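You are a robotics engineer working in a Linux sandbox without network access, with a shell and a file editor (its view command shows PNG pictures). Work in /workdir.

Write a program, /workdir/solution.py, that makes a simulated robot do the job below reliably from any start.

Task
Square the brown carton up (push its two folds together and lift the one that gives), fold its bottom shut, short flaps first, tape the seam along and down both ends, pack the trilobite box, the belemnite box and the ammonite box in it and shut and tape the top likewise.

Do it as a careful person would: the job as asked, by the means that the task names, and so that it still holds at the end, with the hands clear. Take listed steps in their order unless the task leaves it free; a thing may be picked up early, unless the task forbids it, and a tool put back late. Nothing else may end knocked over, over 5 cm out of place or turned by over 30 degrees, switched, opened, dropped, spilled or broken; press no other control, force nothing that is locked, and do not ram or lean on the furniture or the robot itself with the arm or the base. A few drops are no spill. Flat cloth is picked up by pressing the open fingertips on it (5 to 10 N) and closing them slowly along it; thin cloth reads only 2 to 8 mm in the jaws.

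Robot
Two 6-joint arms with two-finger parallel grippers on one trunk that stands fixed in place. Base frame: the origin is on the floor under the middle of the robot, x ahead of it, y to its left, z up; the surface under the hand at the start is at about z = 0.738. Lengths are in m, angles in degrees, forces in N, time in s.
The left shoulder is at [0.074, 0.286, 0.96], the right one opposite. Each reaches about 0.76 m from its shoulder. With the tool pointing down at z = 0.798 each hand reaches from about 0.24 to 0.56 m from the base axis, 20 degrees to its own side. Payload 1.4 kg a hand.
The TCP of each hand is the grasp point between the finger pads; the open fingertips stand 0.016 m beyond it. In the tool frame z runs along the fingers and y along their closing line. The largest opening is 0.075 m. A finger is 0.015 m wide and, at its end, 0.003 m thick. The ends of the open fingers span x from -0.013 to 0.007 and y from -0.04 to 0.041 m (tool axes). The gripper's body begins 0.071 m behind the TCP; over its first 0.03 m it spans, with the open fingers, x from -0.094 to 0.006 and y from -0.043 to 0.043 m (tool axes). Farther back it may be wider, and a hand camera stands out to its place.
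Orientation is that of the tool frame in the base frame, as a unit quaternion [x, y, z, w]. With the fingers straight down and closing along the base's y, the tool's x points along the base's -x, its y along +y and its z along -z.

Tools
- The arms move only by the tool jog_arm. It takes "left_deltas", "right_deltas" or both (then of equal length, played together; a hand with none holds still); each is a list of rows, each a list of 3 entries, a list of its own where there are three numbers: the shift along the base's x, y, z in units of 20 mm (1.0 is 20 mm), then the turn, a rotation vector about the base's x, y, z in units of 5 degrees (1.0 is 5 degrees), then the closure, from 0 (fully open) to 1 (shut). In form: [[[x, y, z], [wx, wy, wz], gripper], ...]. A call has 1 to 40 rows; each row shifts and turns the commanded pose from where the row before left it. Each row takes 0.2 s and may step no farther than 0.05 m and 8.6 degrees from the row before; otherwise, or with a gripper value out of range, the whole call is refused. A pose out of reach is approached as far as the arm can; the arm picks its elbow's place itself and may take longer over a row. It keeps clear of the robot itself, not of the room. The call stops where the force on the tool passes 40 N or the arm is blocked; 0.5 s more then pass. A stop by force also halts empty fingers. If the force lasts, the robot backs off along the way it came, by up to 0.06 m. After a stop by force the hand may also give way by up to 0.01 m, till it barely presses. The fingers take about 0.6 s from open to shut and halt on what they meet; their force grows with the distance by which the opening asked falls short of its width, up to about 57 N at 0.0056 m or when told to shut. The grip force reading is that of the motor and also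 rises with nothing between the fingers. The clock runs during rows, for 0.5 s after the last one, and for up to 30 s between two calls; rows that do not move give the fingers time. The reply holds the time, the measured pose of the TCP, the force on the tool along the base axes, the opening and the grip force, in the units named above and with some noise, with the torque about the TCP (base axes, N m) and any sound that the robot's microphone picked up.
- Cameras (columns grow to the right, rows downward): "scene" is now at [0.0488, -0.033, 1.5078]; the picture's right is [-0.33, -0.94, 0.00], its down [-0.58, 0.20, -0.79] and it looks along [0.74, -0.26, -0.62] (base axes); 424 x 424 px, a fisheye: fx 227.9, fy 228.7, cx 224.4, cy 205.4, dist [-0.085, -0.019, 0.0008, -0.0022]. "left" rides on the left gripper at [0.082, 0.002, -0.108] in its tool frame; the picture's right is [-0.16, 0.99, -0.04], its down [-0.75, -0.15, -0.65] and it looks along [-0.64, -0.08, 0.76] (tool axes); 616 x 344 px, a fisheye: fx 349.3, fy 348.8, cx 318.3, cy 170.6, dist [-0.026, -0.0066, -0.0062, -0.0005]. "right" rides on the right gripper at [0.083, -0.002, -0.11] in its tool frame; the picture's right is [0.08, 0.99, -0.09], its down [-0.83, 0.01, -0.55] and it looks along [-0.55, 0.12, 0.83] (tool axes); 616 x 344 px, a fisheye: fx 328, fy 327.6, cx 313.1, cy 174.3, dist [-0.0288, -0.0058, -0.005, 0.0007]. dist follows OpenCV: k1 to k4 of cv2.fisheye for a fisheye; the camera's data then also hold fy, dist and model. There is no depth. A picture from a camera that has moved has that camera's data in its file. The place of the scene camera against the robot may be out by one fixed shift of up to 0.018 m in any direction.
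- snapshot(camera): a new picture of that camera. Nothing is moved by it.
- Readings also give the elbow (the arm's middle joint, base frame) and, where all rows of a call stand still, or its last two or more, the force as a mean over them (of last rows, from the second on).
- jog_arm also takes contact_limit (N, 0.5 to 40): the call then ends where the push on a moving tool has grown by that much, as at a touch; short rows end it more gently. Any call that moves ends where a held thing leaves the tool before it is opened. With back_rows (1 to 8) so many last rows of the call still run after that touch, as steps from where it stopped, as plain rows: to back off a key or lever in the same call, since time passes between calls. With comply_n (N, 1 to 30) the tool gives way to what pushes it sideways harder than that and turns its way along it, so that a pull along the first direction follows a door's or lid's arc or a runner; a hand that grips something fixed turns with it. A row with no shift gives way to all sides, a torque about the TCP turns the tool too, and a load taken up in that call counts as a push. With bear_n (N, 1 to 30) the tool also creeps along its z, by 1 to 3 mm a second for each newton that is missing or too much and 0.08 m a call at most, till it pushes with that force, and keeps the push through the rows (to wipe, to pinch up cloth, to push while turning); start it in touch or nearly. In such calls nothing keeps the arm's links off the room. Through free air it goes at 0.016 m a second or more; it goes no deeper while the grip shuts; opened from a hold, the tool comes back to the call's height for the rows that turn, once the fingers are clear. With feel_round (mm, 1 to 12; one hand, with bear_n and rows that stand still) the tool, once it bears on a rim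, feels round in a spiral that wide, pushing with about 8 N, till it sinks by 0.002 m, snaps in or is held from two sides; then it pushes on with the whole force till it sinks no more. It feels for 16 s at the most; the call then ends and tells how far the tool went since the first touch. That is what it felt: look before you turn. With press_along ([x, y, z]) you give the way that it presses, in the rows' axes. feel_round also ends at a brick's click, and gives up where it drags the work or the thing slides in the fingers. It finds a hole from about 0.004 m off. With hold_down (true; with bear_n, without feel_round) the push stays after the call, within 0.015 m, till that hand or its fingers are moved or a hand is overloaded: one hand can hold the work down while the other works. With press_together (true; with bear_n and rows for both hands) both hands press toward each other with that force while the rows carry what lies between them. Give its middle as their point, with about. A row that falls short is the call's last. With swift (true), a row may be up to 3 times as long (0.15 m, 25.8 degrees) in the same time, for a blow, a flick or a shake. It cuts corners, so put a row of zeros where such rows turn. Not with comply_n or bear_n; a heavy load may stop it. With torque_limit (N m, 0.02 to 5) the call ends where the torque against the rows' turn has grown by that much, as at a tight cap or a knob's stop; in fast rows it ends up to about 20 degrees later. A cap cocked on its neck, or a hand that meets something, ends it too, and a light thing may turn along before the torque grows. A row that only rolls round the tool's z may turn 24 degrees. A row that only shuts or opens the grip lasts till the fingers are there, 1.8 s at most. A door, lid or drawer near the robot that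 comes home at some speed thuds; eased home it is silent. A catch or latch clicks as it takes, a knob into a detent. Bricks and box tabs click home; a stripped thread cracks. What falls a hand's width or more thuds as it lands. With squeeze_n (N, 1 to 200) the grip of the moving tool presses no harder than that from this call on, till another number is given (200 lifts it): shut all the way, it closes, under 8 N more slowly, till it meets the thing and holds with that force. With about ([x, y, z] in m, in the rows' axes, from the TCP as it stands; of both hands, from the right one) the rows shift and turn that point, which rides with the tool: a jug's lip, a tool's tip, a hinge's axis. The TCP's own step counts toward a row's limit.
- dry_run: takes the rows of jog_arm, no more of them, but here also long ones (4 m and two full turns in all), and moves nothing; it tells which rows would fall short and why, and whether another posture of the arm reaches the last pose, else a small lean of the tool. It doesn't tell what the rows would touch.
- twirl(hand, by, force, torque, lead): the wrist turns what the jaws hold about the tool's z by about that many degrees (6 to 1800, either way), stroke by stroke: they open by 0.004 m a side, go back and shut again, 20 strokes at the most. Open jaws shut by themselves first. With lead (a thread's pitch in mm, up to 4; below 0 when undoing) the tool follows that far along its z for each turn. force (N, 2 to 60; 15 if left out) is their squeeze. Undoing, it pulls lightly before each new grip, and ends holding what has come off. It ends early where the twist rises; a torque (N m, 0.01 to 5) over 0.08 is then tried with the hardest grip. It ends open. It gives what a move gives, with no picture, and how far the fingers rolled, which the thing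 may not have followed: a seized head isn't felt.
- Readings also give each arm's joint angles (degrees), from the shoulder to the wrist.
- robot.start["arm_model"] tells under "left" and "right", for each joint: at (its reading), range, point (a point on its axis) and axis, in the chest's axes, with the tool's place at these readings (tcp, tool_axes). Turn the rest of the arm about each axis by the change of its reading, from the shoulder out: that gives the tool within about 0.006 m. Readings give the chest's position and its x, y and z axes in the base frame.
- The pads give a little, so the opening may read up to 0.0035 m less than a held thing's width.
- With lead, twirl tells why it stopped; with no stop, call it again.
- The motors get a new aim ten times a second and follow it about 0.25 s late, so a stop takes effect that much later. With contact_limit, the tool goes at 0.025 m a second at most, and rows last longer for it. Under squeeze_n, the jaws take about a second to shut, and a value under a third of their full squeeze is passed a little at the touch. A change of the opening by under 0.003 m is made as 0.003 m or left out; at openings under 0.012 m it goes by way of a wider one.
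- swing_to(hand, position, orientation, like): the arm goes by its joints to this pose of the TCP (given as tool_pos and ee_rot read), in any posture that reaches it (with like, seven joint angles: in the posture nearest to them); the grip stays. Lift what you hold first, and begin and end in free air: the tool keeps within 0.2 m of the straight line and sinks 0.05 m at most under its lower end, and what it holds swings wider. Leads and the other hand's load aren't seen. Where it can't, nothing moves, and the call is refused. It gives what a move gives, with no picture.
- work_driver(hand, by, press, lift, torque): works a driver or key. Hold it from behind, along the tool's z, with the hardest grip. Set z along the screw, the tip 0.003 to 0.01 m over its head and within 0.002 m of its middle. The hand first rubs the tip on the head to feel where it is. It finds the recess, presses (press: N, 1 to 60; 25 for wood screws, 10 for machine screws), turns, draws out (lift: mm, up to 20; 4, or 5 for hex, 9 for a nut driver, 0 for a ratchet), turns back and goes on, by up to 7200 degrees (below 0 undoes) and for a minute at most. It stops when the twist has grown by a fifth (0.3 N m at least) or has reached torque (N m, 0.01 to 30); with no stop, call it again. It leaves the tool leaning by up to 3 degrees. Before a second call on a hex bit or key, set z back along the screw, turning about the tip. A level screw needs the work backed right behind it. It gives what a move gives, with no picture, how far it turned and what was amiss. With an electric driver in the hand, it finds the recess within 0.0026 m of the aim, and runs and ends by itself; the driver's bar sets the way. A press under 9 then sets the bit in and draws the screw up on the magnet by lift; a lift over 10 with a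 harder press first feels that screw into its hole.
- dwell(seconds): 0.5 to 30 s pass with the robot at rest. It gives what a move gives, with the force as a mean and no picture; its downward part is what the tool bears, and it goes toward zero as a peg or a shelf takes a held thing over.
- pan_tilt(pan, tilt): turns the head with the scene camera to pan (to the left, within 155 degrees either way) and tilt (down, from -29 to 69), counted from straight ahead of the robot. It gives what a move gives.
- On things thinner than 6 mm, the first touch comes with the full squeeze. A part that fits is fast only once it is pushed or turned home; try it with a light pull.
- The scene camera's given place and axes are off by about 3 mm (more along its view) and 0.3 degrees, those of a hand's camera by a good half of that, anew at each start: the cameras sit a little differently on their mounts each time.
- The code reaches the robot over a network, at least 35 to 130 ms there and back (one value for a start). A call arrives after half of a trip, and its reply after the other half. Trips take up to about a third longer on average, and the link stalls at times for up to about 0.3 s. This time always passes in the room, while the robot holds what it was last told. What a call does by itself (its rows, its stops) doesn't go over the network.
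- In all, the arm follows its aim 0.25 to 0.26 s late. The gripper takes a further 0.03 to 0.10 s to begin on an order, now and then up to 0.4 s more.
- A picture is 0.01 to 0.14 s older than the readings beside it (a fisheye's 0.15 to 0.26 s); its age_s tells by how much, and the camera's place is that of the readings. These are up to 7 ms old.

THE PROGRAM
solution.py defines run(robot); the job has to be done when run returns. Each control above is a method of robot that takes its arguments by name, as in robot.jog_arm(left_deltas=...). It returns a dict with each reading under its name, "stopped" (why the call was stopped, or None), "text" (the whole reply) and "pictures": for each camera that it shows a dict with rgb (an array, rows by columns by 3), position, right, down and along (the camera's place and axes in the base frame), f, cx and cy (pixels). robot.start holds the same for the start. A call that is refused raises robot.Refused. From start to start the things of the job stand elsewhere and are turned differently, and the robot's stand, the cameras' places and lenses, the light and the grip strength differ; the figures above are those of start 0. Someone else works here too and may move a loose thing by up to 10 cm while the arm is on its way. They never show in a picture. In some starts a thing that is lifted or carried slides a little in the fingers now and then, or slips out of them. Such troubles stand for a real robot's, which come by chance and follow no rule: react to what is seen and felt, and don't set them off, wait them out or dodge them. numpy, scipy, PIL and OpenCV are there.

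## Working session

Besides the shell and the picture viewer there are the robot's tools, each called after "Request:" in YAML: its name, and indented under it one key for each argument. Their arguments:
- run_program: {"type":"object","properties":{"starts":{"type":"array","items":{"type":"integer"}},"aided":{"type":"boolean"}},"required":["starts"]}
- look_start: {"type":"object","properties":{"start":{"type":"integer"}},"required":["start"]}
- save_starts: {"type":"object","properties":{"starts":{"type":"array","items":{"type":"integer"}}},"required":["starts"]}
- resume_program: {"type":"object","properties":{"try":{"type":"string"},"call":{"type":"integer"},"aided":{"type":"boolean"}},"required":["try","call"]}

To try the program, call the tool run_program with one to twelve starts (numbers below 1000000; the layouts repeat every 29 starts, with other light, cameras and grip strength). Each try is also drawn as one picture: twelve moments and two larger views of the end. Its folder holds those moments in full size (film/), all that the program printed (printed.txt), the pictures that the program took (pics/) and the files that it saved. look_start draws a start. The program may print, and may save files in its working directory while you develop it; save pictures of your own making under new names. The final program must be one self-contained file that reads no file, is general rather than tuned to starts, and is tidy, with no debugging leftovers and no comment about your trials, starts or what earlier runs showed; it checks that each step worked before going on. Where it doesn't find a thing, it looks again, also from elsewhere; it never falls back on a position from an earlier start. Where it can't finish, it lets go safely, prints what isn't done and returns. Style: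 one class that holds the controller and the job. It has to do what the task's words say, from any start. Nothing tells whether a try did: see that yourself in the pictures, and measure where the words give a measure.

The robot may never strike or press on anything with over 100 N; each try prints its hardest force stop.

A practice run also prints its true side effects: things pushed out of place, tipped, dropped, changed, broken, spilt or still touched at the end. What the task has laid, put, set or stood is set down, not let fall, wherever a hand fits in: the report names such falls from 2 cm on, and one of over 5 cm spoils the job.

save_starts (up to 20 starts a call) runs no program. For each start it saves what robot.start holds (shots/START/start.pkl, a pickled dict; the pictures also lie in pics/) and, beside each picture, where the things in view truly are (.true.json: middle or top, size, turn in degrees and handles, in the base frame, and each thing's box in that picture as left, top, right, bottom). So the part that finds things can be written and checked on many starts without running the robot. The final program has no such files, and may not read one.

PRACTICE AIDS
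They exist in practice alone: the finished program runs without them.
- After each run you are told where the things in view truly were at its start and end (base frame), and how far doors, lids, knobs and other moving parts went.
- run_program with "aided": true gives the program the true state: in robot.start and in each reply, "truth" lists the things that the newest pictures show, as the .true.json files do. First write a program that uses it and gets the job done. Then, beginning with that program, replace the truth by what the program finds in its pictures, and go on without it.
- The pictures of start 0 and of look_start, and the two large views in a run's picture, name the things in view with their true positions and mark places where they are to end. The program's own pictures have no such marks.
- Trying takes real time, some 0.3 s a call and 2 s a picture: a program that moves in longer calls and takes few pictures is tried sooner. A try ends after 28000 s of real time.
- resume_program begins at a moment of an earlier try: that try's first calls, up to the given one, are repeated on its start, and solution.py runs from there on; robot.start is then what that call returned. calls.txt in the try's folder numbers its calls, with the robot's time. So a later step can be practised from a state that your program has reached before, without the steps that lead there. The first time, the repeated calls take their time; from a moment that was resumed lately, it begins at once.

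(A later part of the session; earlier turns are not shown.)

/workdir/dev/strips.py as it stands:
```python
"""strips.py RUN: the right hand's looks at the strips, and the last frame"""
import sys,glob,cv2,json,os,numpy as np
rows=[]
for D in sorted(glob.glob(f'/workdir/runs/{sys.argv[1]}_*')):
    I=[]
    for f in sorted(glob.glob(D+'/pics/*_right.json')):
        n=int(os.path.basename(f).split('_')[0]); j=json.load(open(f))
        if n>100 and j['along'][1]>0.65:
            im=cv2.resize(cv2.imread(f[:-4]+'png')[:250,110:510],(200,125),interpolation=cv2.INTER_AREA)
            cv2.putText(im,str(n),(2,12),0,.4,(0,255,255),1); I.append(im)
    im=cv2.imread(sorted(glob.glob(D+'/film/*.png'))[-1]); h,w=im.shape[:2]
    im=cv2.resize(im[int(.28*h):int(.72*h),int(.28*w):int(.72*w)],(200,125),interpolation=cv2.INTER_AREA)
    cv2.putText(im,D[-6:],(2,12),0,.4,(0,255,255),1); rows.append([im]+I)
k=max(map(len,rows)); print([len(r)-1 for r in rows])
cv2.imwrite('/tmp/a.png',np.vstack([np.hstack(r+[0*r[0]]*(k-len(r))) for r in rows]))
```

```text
truly, at the start (base frame, m): brown carton middle [0.322, -0.213, 0.744], turned -88.0 degrees; trilobite box middle [0.426, -0.037, 0.769], turned 37.0 degrees; brown carton inside top [0.283, -0.214, 0.815], turned -88.0 degrees; belemnite box middle [0.347, -0.005, 0.769], turned 65.0 degrees; ammonite box middle [0.281, 0.032, 0.769], turned -108.0 degrees; loan board middle [0.347, -0.005, 0.748], turned -112.0 degrees; brown carton back bottom flap middle [0.246, -0.355, 0.752], turned to 0.0 degrees (shut 90.0, open 0.0); brown carton back wall middle [0.327, -0.352, 0.752], turned to 178.0 degrees (shut 90.0, open 0.0); brown carton front bottom flap middle [0.241, -0.215, 0.744], turned to 0.0 degrees (shut 90.0,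 open 0.0); brown carton left bottom flap middle [0.244, -0.185, 0.75], turned to 0.0 degrees (shut 90.0, open 0.0); brown carton left wall middle [0.321, -0.182, 0.75], turned to 2.0 degrees (shut 90.0, open 0.0); brown carton back top flap middle [0.408, -0.35, 0.752], turned to 0.0 degrees (shut 90.0, open 0.0); brown carton front top flap middle [0.404, -0.21, 0.744], turned to 0.0 degrees (shut 90.0, open 0.0); brown carton left top flap middle [0.399, -0.18, 0.75], turned to 0.0 degrees (shut 90.0, open 0.0); carton leaflet middle [0.638, -0.354, 0.875], turned -109.0 degrees; red tape gun middle [0.284, -0.607, 0.771], turned -14.0 degrees
truly, at the end (base frame, m): brown carton middle [0.496, -0.26, 0.789], turned -80.0 degrees; trilobite box middle [0.431, -0.203, 0.768], turned -168.0 degrees; brown carton inside top [0.425, -0.272, 0.75], turned -80.0 degrees; belemnite box middle [0.46, -0.327, 0.768], turned -169.0 degrees; ammonite box middle [0.446, -0.266, 0.764], turned 11.0 degrees; brown carton right top flap middle [0.437, -0.334, 0.831], turned to 90.0 degrees (shut 90.0, open 0.0); brown carton back top flap middle [0.388, -0.272, 0.835], turned to 90.3 degrees (shut 90.0, open 0.0); brown carton right wall middle [0.442, -0.369, 0.789], turned to 92.4 degrees (shut 90.0, open 0.0); brown carton back wall middle [0.353, -0.278, 0.789], turned to 87.6 degrees (shut 90.0, open 0.0); red tape gun middle [0.288, -0.61, 0.771], turned -13.0 degrees; brown carton front top flap middle [0.46, -0.266, 0.835], turned to 90.3 degrees (shut 90.0, open 0.0); brown carton left top flap middle [0.411, -0.204, 0.831], turned to 90.0 degrees (shut 90.0, open 0.0); brown carton back bottom flap middle [0.388, -0.272, 0.744], turned to 90.0 degrees (shut 90.0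, open 0.0); brown carton front bottom flap middle [0.46, -0.266, 0.744], turned to 90.0 degrees (shut 90.0, open 0.0); brown carton left wall middle [0.407, -0.169, 0.789], turned to 92.4 degrees (shut 90.0, open 0.0); brown carton left bottom flap middle [0.411, -0.204, 0.747], turned to 89.7 degrees (shut 90.0, open 0.0)
truly, parts that move: brown carton back bottom flap turns from 90 (shut) to 0 (open) degrees: 0 at the start, -7.3 to 90.4 on the way, 90 at the end; brown carton back wall turns from 90 (shut) to 0 (open) degrees: 178 at the start, 45 to 178 on the way, 87.6 at the end; brown carton front bottom flap turns from 90 (shut) to 0 (open) degrees: 0 at the start, 0 to 90.4 on the way, 90 at the end; brown carton left bottom flap turns from 90 (shut) to 0 (open) degrees: 0 at the start, 0 to 110.7 on the way, 89.7 at the end; brown carton left wall turns from 90 (shut) to 0 (open) degrees: 2 at the start, 2 to 135 on the way, 92.4 at the end; brown carton back top flap turns from 90 (shut) to 0 (open) degrees: 0 at the start, -11.9 to 90.4 on the way, 90.3 at the end; brown carton front top flap turns from 90 (shut) to 0 (open) degrees: 0 at the start, -2.9 to 90.4 on the way, 90.3 at the end; brown carton left top flap turns from 90 (shut) to 0 (open) degrees: 0 at the start, 0 to 111.6 on the way, 90 at the end

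start 500141: the program ran to its end; ended at 980 s after 532 calls; force stops 0; side effects: none; picture: runs/148_start500141/film.png
truly, at the start (base frame, m): trilobite box middle [0.294, 0.064, 0.763], turned -103.0 degrees; brown carton inside top [0.41, -0.182, 0.809], turned -116.0 degrees; belemnite box middle [0.387, 0.063, 0.763], turned 100.0 degrees; ammonite box middle [0.455, 0.067, 0.763], turned 98.0 degrees; brown carton left bottom flap middle [0.389, -0.138, 0.743], turned to 0.0 degrees (shut 90.0, open 0.0); brown carton front bottom flap middle [0.372, -0.164, 0.737], turned to 0.0 degrees (shut 90.0, open 0.0); loan board middle [0.376, 0.062, 0.741], turned 94.0 degrees; brown carton back bottom flap middle [0.311, -0.29, 0.746], turned to 0.0 degrees (shut 90.0, open 0.0); brown carton left wall middle [0.459, -0.172, 0.743], turned to 2.0 degrees (shut 90.0, open 0.0); brown carton back wall middle [0.384, -0.325, 0.746], turned to 178.0 degrees (shut 90.0, open 0.0); brown carton left top flap middle [0.528, -0.206, 0.743], turned to 0.0 degrees (shut 90.0, open 0.0); brown carton front top flap middle [0.519, -0.235, 0.737], turned to 0.0 degrees (shut 90.0, open 0.0); brown carton back top flap middle [0.457, -0.361, 0.746], turned to 0.0 degrees (shut 90.0, open 0.0)
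truly, at the end (base frame, m): brown carton middle [0.529, -0.185, 0.782], turned -82.0 degrees; ammonite box middle [0.47, -0.202, 0.758], turned 10.0 degrees; brown carton right top flap middle [0.466, -0.264, 0.824], turned to 90.0 degrees (shut 90.0, open 0.0); red tape gun middle [0.396, -0.628, 0.764], turned -20.0 degrees; brown carton right wall middle [0.473, -0.299, 0.782], turned to 87.5 degrees (shut 90.0, open 0.0); brown carton back top flap middle [0.423, -0.207, 0.828], turned to 90.3 degrees (shut 90.0, open 0.0); brown carton back wall middle [0.388, -0.212, 0.782], turned to 92.5 degrees (shut 90.0, open 0.0); brown carton front top flap middle [0.494, -0.19, 0.828], turned to 90.3 degrees (shut 90.0, open 0.0); brown carton back bottom flap middle [0.423, -0.207, 0.737], turned to 90.0 degrees (shut 90.0, open 0.0); brown carton left top flap middle [0.451, -0.133, 0.824], turned to 90.0 degrees (shut 90.0, open 0.0)
truly, parts that move: brown carton left bottom flap turns from 90 (shut) to 0 (open) degrees: 0 at the start, 0 to 110 on the way, 89.7 at the end; brown carton front bottom flap turns from 90 (shut) to 0 (open) degrees: 0 at the start, -0.7 to 90.4 on the way, 90 at the end; brown carton back bottom flap turns from 90 (shut) to 0 (open) degrees: 0 at the start, -5.6 to 90.4 on the way, 90 at the end; brown carton left wall turns from 90 (shut) to 0 (open) degrees: 2 at the start, 2 to 135 on the way, 87.5 at the end; brown carton back wall turns from 90 (shut) to 0 (open) degrees: 178 at the start, 45 to 178 on the way, 92.5 at the end; brown carton left top flap turns from 90 (shut) to 0 (open) degrees: 0 at the start, 0 to 108.3 on the way, 90 at the end; brown carton front top flap turns from 90 (shut) to 0 (open) degrees: 0 at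 the start, -4.9 to 90.4 on the way, 90.3 at the end; brown carton back top flap turns from 90 (shut) to 0 (open) degrees: 0 at the start, -11.6 to 90.4 on the way, 90.3 at the end

start 500142: the program ran to its end; ended at 1086 s after 693 calls; force stops 0; side effects: none; picture: runs/148_start500142/film.png
truly, at the start (base frame, m): brown carton middle [0.375, -0.118, 0.742], turned -67.0 degrees; trilobite box middle [0.467, 0.108, 0.769], turned 96.0 degrees; brown carton inside top [0.339, -0.133, 0.814], turned -67.0 degrees; belemnite box middle [0.4, 0.119, 0.769], turned 92.0 degrees; ammonite box middle [0.32, 0.118, 0.769], turned 94.0 degrees; brown carton left bottom flap middle [0.292, -0.12, 0.749], turned to 0.0 degrees (shut 90.0, open 0.0); brown carton left wall middle [0.364, -0.09, 0.749], turned to 2.0 degrees (shut 90.0, open 0.0); brown carton front bottom flap middle [0.3, -0.149, 0.742], turned to 0.0 degrees (shut 90.0, open 0.0); loan board middle [0.398, 0.111, 0.747], turned -87.0 degrees; brown carton left top flap middle [0.435, -0.06, 0.749], turned to 0.0 degrees (shut 90.0, open 0.0); brown carton front top flap middle [0.451, -0.087, 0.742], turned to 0.0 degrees (shut 90.0, open 0.0); brown carton back bottom flap middle [0.354, -0.278, 0.751], turned to 0.0 degrees (shut 90.0, open 0.0); brown carton back wall middle [0.429, -0.247, 0.751], turned to 178.0 degrees (shut 90.0, open 0.0); brown carton back top flap middle [0.504, -0.216, 0.751], turned to 0.0 degrees (shut 90.0, open 0.0); red tape gun middle [0.401, -0.507, 0.77], turned 23.0 degrees
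truly, at the end (base frame, m): brown carton middle [0.385, -0.236, 0.788], turned 115.0 degrees; trilobite box middle [0.437, 0.104, 0.769], turned 69.0 degrees; brown carton inside top [0.449, -0.205, 0.748], turned 115.0 degrees; belemnite box middle [0.384, 0.117, 0.769], turned 74.0 degrees; ammonite box middle [0.32, 0.117, 0.769], turned 94.0 degrees; brown carton front top flap middle [0.385, -0.236, 0.869], turned to 0.7 degrees (shut 90.0, open 0.0); brown carton left top flap middle [0.492, -0.294, 0.865], turned to 1.2 degrees (shut 90.0, open 0.0); red tape gun middle [0.469, -0.556, 0.77], turned 30.0 degrees; brown carton left wall middle [0.492, -0.295, 0.788], turned to 87.9 degrees (shut 90.0, open 0.0); brown carton left bottom flap middle [0.476, -0.263, 0.746], turned to 89.9 degrees (shut 90.0, open 0.0); brown carton right top flap middle [0.404, -0.111, 0.865], turned to 0.2 degrees (shut 90.0, open 0.0); brown carton back top flap middle [0.512, -0.17, 0.869], turned to -0.7 degrees (shut 90.0, open 0.0); brown carton right wall middle [0.405, -0.111, 0.788], turned to 87.9 degrees (shut 90.0, open 0.0); brown carton back bottom flap middle [0.48, -0.185, 0.743], turned to 90.3 degrees (shut 90.0, open 0.0); brown carton back wall middle [0.512, -0.17, 0.788], turned to 92.1 degrees (shut 90.0, open 0.0); loan board middle [0.398, 0.11, 0.747], turned -87.0 degrees
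truly, parts that move: brown carton left bottom flap turns from 90 (shut) to 0 (open) degrees: 0 at the start, 0 to 110.8 on the way, 89.9 at the end; brown carton left wall turns from 90 (shut) to 0 (open) degrees: 2 at the start, 2 to 135 on the way, 87.9 at the end; brown carton front bottom flap turns from 90 (shut) to 0 (open) degrees: 0 at the start, -0.5 to 90.4 on the way, 90.3 at the end; brown carton left top flap turns from 90 (shut) to 0 (open) degrees: 0 at the start, 0 to 1.8 on the way, 1.2 at the end; brown carton front top flap turns from 90 (shut) to 0 (open) degrees: 0 at the start, -2.3 to 2.1 on the way, 0.7 at the end; brown carton back bottom flap turns from 90 (shut) to 0 (open) degrees: 0 at the start, -5.9 to 90.4 on the way, 90.3 at the end; brown carton back wall turns from 90 (shut) to 0 (open) degrees: 178 at the start, 45 to 178 on the way, 92.1 at the end; brown carton back top flap turns from 90 (shut) to 0 (open) degrees: 0 at the start, -12.7 to 4.7 on the way, -0.7 at the end
Stopped: the trilobite box can't be packed. Not done: packing the trilobite box, packing the belemnite box, packing the ammonite box, folding the top, taping the top from one end, taping the top from the other end, putting the tape gun back.
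```

```bash
cd /workdir && python3 dev/strips.py 148 2>&1 | tail -3; cat src/q_pack.py
```

```text
[5, 7, 5, 5, 5, 5, 8, 5, 8, 5, 7, 3]

    # ------------------------------------------------------------------ the boxes

    def hold_ease(self, hand, name, holds):
        """The ease of these holds on a box and of lifting it."""
        ease = np.min([self.ease(hand, *box_pose(holds, above),
                                 touch=("table", "board", *self.boxes), opening=opening, **{name: []})
                       for above, opening in ((0, 0.056), (0.03, 0.066), (0.065, OPENING))], 0)
        return np.minimum(ease, 0.3 + ease / 4) - np.abs(holds[..., 4]) / 70

    def slot(self):
        """The pose in which the next box is set down in the carton."""
        along, tilt = self.slots[0]
        lid = at(self.carton, -0.015, along, 2 * CARD + BOX_HEIGHT + abs(tilt) / 3000)
        return box_pose(np.r_[lid, self.carton[3], tilt, HOLDS[STRAIGHT][0, 5:]])

    def free_places(self, name):
        """A sample of the places between the arms where a box can stand, on the felt or within the board's rim."""
        places = grid(np.arange(0.23, 0.55, 0.01), np.arange(-0.14, 0.17, 0.01), [self.table], range(0, 180, 10))
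        outline, (middle, axes, half) = CORNERS[1::2] * [0.04, 0.025, 0.01], self.obstacles["board"][0]
        places = np.vstack([places, [[*(middle + along * axes[:, 1])[:2], self.table, heading(axes[:, 0]) + turn]
                                     for along, turn in grid(np.arange(-0.095, 0.1, 0.01), (0, 70, 90, 110))]])
        within = (half - np.abs((at_all(places, outline) - middle) @ axes))[..., :2].min((1, 2)) > 0.014
        outline = np.vstack([outline, border(0.04, 0.025, 0.01, 3)])
        things, felt = self.room(places, outline, name, "board")
        free = (things > 0.017) & (within | (felt > 0.015) & (self.room(places, outline, name)[0] > 0.018))
        places[:, 2] += BOX_HEIGHT + BOARD_HEIGHT * within
        return np.random.default_rng(0).permutation(places[free])[:1200]

    def plan_box(self, name):
        """The hand and its hold for a box; and a hold on the table, if the right hand can't take it as it has to go in."""
        holds = HOLDS + np.r_[self.boxes[name], 0, 0, 0]
        takes = {hand: self.hold_ease(hand, name, holds) for hand in SIDE}
        straight = takes["right"] - 9 * ~STRAIGHT
        options = [(straight.max() + 0.1, "right", holds[straight.argmax()], None)]
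        places = self.free_places(name)[:, None] @ np.eye(4, 7)
        if straight.max() > 0.12 or not len(places):
            return options[0]
        onward = self.hold_ease("right", name, places + HOLDS[STRAIGHT]).max(1)
        places, onward = (values[onward > onward.max() - 0.3][:250] for values in (places, onward))
        for hand in SIDE:
            picks = np.repeat(np.argsort(-takes[hand])[:8], 2)
            puts = places + HOLDS[picks] * [0, 0, 0, 0, 0, 1, 1] + np.arange(len(picks))[:, None] % 2 * [0, 0, 0, 180, 0, 0, 0]
            ease = np.broadcast_arrays(takes[hand][picks], self.hold_ease(hand, name, puts), onward[:, None])
            ease = np.min(ease, 0) + sum(ease) / 20 - np.linalg.norm((places - holds[0])[..., :2], axis=-1) / 4
            where, pick = np.unravel_index(ease.argmax(), ease.shape)
            options.append((ease.max(), hand, holds[picks[pick]], puts[where, pick]))
        return max(options, key=lambda option: option[0])

    def find_box(self, name):
        """Look for a box from the head, with the arms out of the way, and then the carton too."""
        for out, nearer in ((45, 0), (80, 0), (80, 0.07)):
            if nearer:
                self.shove(self.spot - [nearer, 0, 0, 0])
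            self.rest(*SIDE, out=out)
            view = self.look()
            self.track(view)
            found = self.spot_boxes(view, np.array([0.45, -0.1, self.table + BOX_HEIGHT]), 0.55, 0.0015)
            for other in set(found) & set(self.boxes):
                lid = found[other]
                if box_distance(lid[:3] - 0.03 * Z, self.obstacles["board"][0]) < 0:
                    lid[:3] = ground(view, project(view, lid[:3]), lid[2] + BOARD_HEIGHT)
                self.set_box(other, lid)
            around = self.on_table(view, self.places(0.008, [0], IDEAL + [0, 0.1, 0, 0], 0.42))
            place = found[name] if name in found else self.spot_fallen_box(view, name, around)
            if place is not None:
                return self.set_box(name, place)
        raise Trouble(f"the {name} box isn't to be seen")

    def topple(self, name, hand):
        """With the open fingers about its top, tip a box that stands on its end over, to the side with more room."""
        place = self.boxes[name]
        ends = np.array([[*at(place, 0, side, 0)[:2], self.table, place[3] + 90] for side in (-0.06, 0.06)])
        end = least(ends, -np.min(self.room(ends, border(0.04, 0.025, 0.01), name, "board"), 0))
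        self.nudge(hand, (end - place)[:3] * [1.1, 1.1, 0], step=0.008)
        self.nudge(hand, 0.04 * Z)
        self.set_box(name, end + [0, 0, BOX_HEIGHT, 0])

    def take_box(self, name, hand, hold, within):
        """Look at a box from close by and pick it up, if it is so near where it was thought; False if that didn't work."""
        (p, axes), self.closure[hand] = box_pose(hold, 0.065), 0.0
        backs = p - np.linspace(0.08, 0, 5)[:, None] * axes[:, 2] * [1, 1, 0]
        self.travel({hand: (least(backs, lack(self.ease(hand, backs, axes), 0.2)), axes)})
        place = self.spot_box(self.look(hand), name)
        if place is None:
            raise Slip(f"the {name} box is gone")
        place[3] = hold[3] + wrap(place[3] - hold[3], 180)
        self.set_box(name, place)
        if apart(place - hold[:4]) > within:
            return False
        hold, self.closure[hand] = np.r_[place, hold[4:]], 1 - 0.066 / OPENING
        self.move(hand, box_pose(hold, 0.027))
        if self.miss(hand)[2] > 0.018:
            self.move(hand, box_pose(hold, 0.08))
            self.rest(hand)
            self.track()
            return False
        self.settle(hand, within=0.002, tries=2)
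        self.move(hand, box_pose(hold), step=0.01)
        if place[2] > self.table + 0.06:
            self.topple(name, hand)
            return False
        balls = np.c_[at(place, grid([-0.024, 0.024], [-0.009, 0.009], [-0.018])), [0.018] * 4]
        if not self.pick_up(hand, name, (0.03, 0.058), BOX_WEIGHT, balls[:, :3].mean(0), balls, 25):
            return False
        self.nudge(hand, 0.05 * Z, step=0.015)
        return True

    def stow(self, name):
        """Set the box in the right hand down in the carton; the near flap passes between the hand and its camera."""
        tried = False
        for aside, to_floor in ((0, True), (0, True), (0.008, True), (-0.008, True), (0, False), (0, False)):
            axes = frame(self.carton)[1]
            inward = axes @ [0.007, -0.5 * self.slots[0][0], 0]
            p, own = self.slot()
            self.travel({"right": (p + inward + 0.185 * Z, own)})
            moved = self.track()
            if tried and moved > 0.04:
                break
            if moved > 0.015:
                continue
            (p, own), tried = self.slot(), True
            way = [(p + aside * axes[:, 1] + share * inward + height * Z, own)
                   for share, height in ((1, 0.175), (0.5, 0.11), (0, 0.04))]
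            self.move("right", way[0])
            self.settle("right", within=0.003, tries=2)
            self.move("right", *way[1:], step=0.015)
            short = self.pose("right", TIP)[0][2] - way[2][0][2]
            if short < 0.012:
                self.settle("right", within=0.003, tries=2)
                if self.lower(0.022) and self.lower(0.018) or not to_floor:
                    self.let_go("right", self.width("right") + 0.007)
                    self.move("right", (self.aimed("right", TIP)[0] - 0.025 * own[:, 2], own), *way[1::-1], step=0.02)
                    return
            self.move("right", *way[1::-1], step=0.02)
            if short > 0.05:
                break
        raise Trouble(f"the {name} box doesn't go into the carton")

    def lower(self, by):
        """Lower the right hand; False if it is held up."""
        self.nudge("right", -by * Z, -Z, step=0.008)
        return self.miss("right")[2] < 0.012

    def look_inside(self, name):
        """Look into the carton with the right hand's camera, from several angles: how far along it a box lies, or None."""
        self.track()
        floor, self.closure["right"] = grid(np.arange(-0.055, 0.066, 0.002), np.arange(-0.096, 0.097, 0.002), [0.045]), 0.0
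        for along, pitch in ((-0.035, 14), (-0.05, 24), (-0.01, 10)):
            p = at(self.carton, 0, along, UPRIGHT + FLAP + 0.04)
            self.travel({"right": (p, self.stance("right", [p], squeeze_axes(1, self.carton[3] + 90, pitch, 0))[0])})
            view = self.look("right")
            image = np.dstack([np.log(cv2.GaussianBlur(view["rgb"], (0, 0), 1.5) + 2), view["clear"]])
            inside, walls = (sample(image, project(view, at(self.carton, spots)))
                             for spots in (floor, border(0.066, 0.096, 0.06, 15)))
            card = np.median(walls[walls[:, 3] > walls[:, 3].max() - 0.01], 0)
            painted = ((inside - card)[:, :3] @ SHADED[name] > 1) & (inside[:, 3] > 0.99)
            self.note("inside", painted.mean().item())
            if painted.mean() > 0.018:
                return floor[painted, 1].mean()
        return None

    def pack(self, name):
        """Set a box down in the carton, by way of the table if need be, and see that it is there."""
        self.set_upright()
        self.shove(self.spot, 0.035)
        for attempt in range(14):
            ease, hand, hold, relay = self.plan_box(name)
            for aside in (0.05, 0.09):
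                if ease < 0:
                    self.shove(self.choose_spot(hold, np.linalg.norm(self.spot[:2] - hold[:2]) + aside))
                    ease, hand, hold, relay = self.plan_box(name)
            self.rest(MATE[hand])
            with suppress(Slip):
                if not self.take_box(name, hand, hold, 0.02 + 0.004 * attempt):
                    continue
                if relay is not None:
                    self.put_down(hand, *box_pose(relay), TIP)
                    self.set_box(name, relay[:4])
                    continue
                self.stow(name)
            if hand == "left":
                self.rest(hand)
            along = self.look_inside(name)
            if along is not None:
                self.slots.remove(min(self.slots, key=lambda slot: abs(slot[0] - along)))
                del self.boxes[name]
                return
            self.find_box(name)
        raise Trouble(f"the {name} box can't be packed")

    def peek(self, camera="scene"):
        pass

    def note(self, *what):
        pass

    # ------------------------------------------------------------------ the job

    def steps(self):
        def shutting(side):
            return [(f"folding the {side}", self.fold_flaps), (f"taping the {side} from one end", self.tape_first_end),
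                    (f"taping the {side} from the other end", partial(self.tape_end, 90))]

        return [("finding the things", self.survey), ("making room", self.make_room), ("squaring the carton up", self.square_up),
                ("turning its bottom up", self.upend), *shutting("bottom"),
                ("tipping the carton over", partial(self.tip, AWAY)), ("standing it upright", self.set_upright),
                *[(f"packing the {name} box", partial(self.pack, name)) for name in SPECIMENS],
                *shutting("top"), ("putting the tape gun back", lambda: self.carry_gun(self.gun_home))]

    def withdraw(self):
        """Put back what is held, let go of the carton and take the hands away."""
        for hand in SIDE:
            with suppress(Trouble, self.robot.Refused):
                self.nudge(hand, TCP)
                if hand in self.taken:
                    self.put_down(hand, *self.taken[hand][2])
                else:
                    self.jaws(hand, max(self.width(hand), 0.03))
                    self.nudge(hand, 0.02 * Z - 0.04 * self.aim[hand][1][:, 2])
                self.rest(hand)

    def work(self):
        """Do the steps in turn. After trouble, take the hands away, look again and take the step up anew."""
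        steps, troubles = self.steps(), []
        while steps and len(troubles) < 3:
            try:
                if troubles and self.spot is not None:
                    self.track()
                steps[0][1]()
                steps, troubles = steps[1:], []
            except (Trouble, self.robot.Refused) as trouble:
                troubles.append(trouble)
            if troubles or not steps:
                self.withdraw()
        if steps:
            print(f"Stopped: {troubles[0]}. Not done: {', '.join(name for name, _ in steps)}.")


def run(robot):
    Packer(robot).work()
```

View /tmp/a.png

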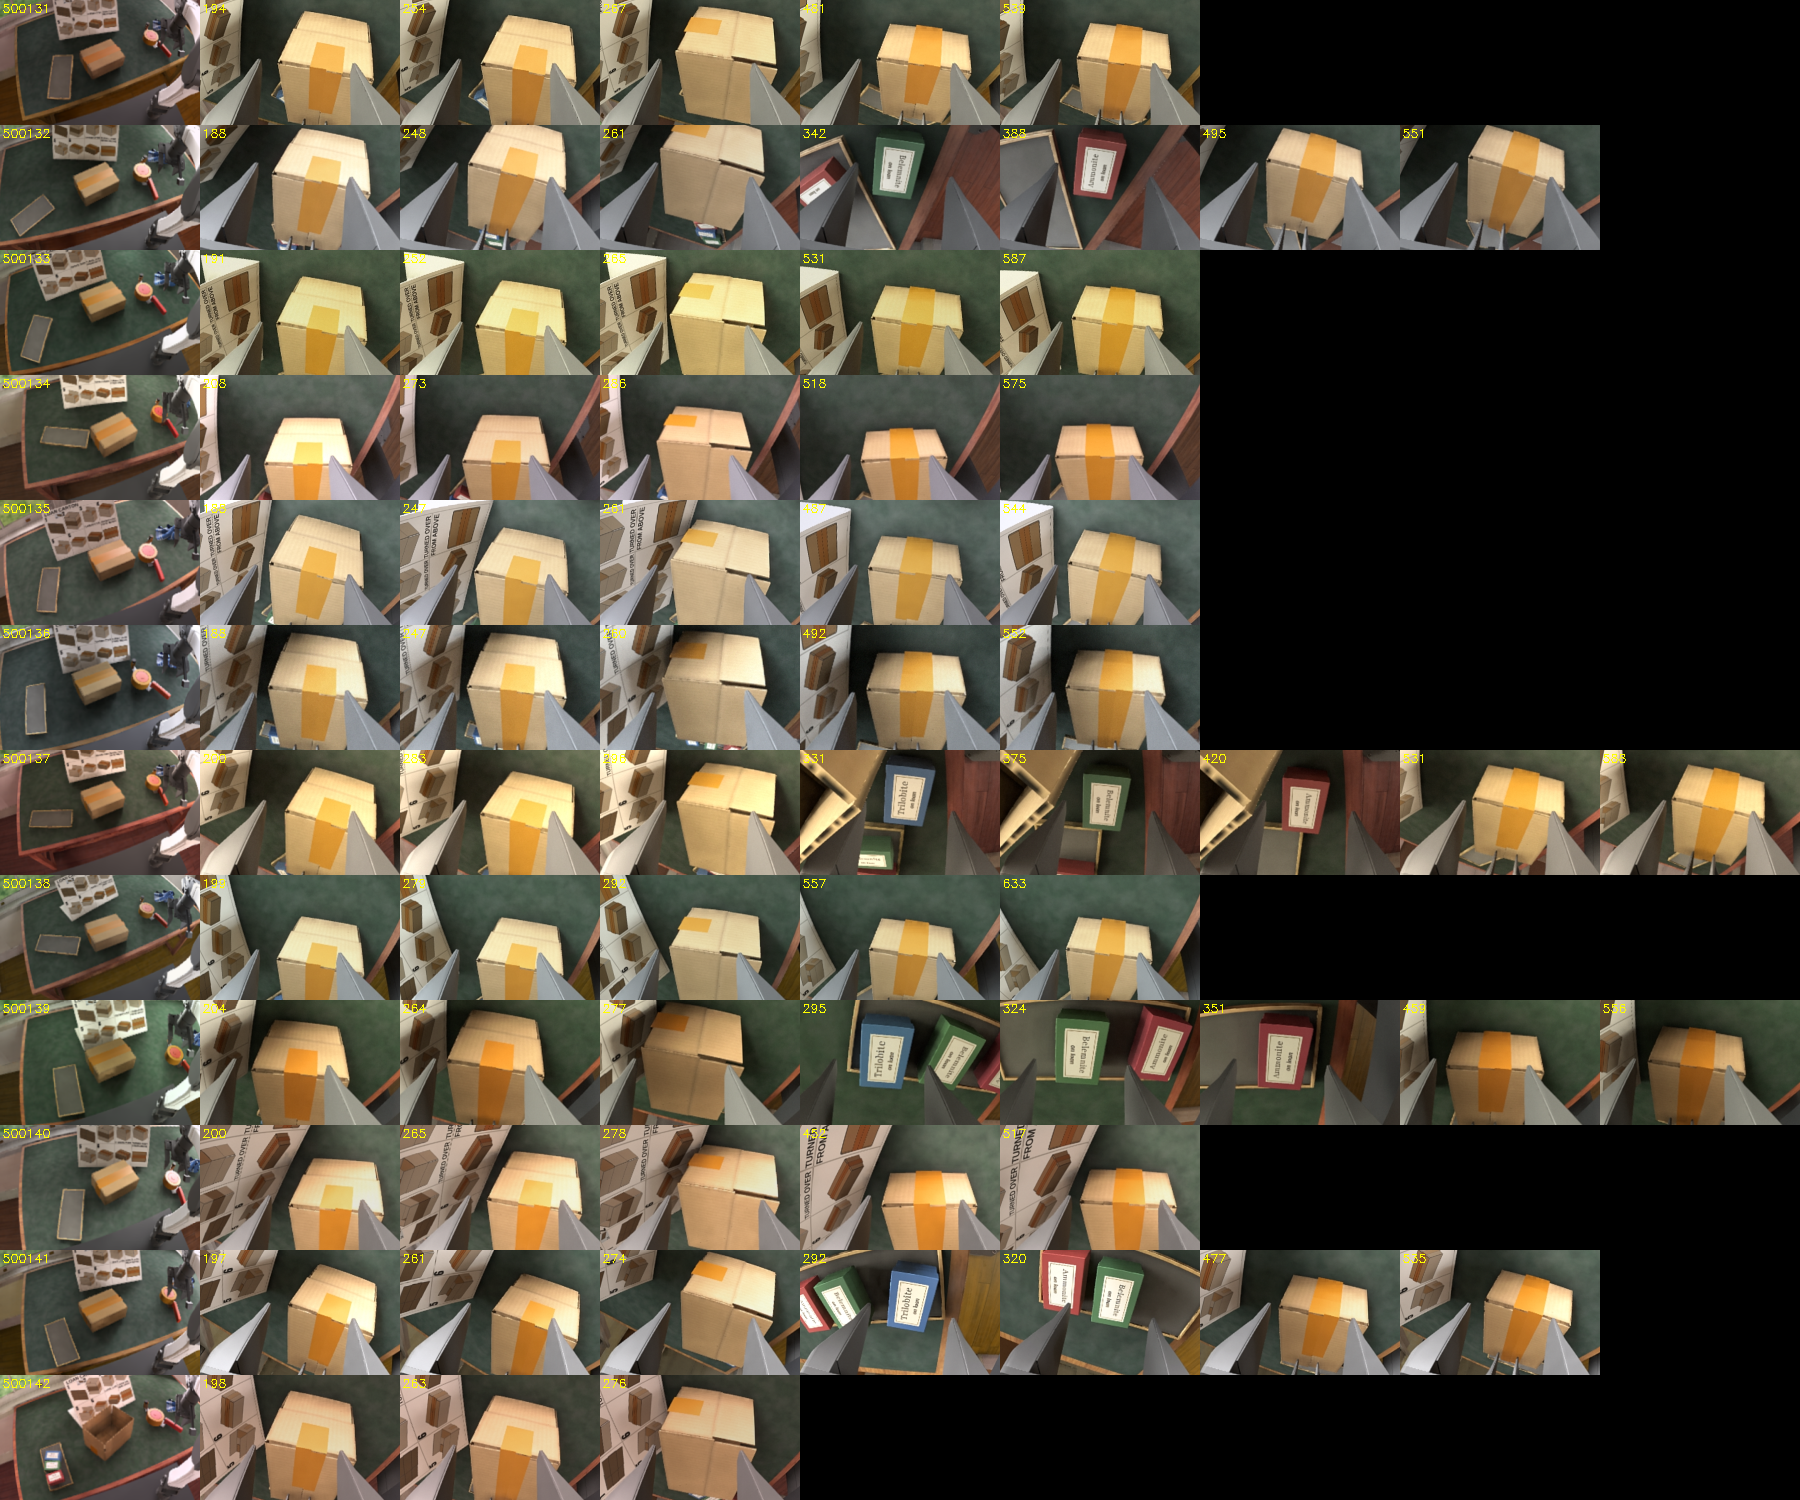

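```bash
cd /workdir && ls runs/148_start500142/pics | grep png | tr '\n' ' ' | sed 's/.png//g'; echo; sed -n 285,345p runs/148_start500142/calls.txt | cut -c1-170
```

```text
000_left 000_right 000_scene 004_scene 008_left 011_left 015_left 019_left 024_right 028_right 032_right 036_right 042_right 058_right 062_scene 066_scene 068_scene 071_scene 073_scene 094_scene 098_scene 107_scene 110_scene 113_scene 115_scene 117_scene 120_scene 123_scene 125_scene 127_scene 140_scene 142_scene 152_scene 160_right 169_scene 175_scene 177_scene 180_scene 198_right 203_scene 206_scene 208_scene 211_scene 213_scene 216_scene 218_scene 221_scene 224_scene 229_right 239_scene 243_scene 245_scene 248_scene 263_right 268_scene 273_scene 276_right 280_scene 288_scene 290_scene 294_left 298_left 308_left 317_left 327_left 338_left 348_left 358_left 367_left 377_left 388_left 398_left 408_left 419_left 434_scene 436_scene 440_left 450_left 460_left 471_left 480_left 490_left 500_left 510_left 520_left 531_left 540_left 550_left 560_left 571_left 585_scene 587_scene 591_left 601_left 611_left 620_left 631_left 641_left 651_left 661_left 671_left 681_left 690_left 699_left 710_left 720_left 
285 566.5 s jog_arm
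286 567.7 s dwell
287 567.8 s snapshot
288 568.8 s jog_arm
289 569.6 s jog_arm
290 570.4 s jog_arm
291 571.6 s jog_arm
292 572.3 s jog_arm
293 573.5 s jog_arm
294 578.2 s jog_arm
295 579.2 s jog_arm
296 580.4 s dwell
297 580.5 s snapshot
298 582.0 s jog_arm
299 582.8 s jog_arm
300 583.6 s jog_arm
301 584.8 s jog_arm
302 585.6 s jog_arm
303 586.8 s jog_arm
304 591.5 s jog_arm
305 592.4 s jog_arm
306 593.6 s dwell
307 593.7 s snapshot
308 594.7 s jog_arm
309 595.5 s jog_arm
310 596.3 s jog_arm
311 597.5 s jog_arm
312 598.2 s jog_arm
313 599.4 s jog_arm
314 603.8 s jog_arm
315 604.8 s jog_arm
316 605.9 s dwell
317 606.0 s snapshot
318 607.0 s jog_arm
319 607.9 s jog_arm
320 609.1 s jog_arm
321 609.9 s jog_arm
322 611.0 s jog_arm
323 615.5 s jog_arm
324 616.5 s jog_arm
325 617.6 s dwell
326 617.7 s snapshot
327 618.8 s jog_arm
328 619.5 s jog_arm
329 620.7 s jog_arm
330 621.5 s jog_arm
331 622.7 s jog_arm
332 627.2 s jog_arm
333 628.2 s jog_arm
334 629.4 s dwell
335 629.4 s snapshot
336 630.5 s jog_arm
337 631.2 s jog_arm
338 632.2 s jog_arm
339 633.4 s jog_arm
340 634.2 s jog_arm
341 635.3 s jog_arm
342 640.1 s jog_arm
343 641.0 s jog_arm
344 642.2 s dwell
345 642.3 s snapshot
```

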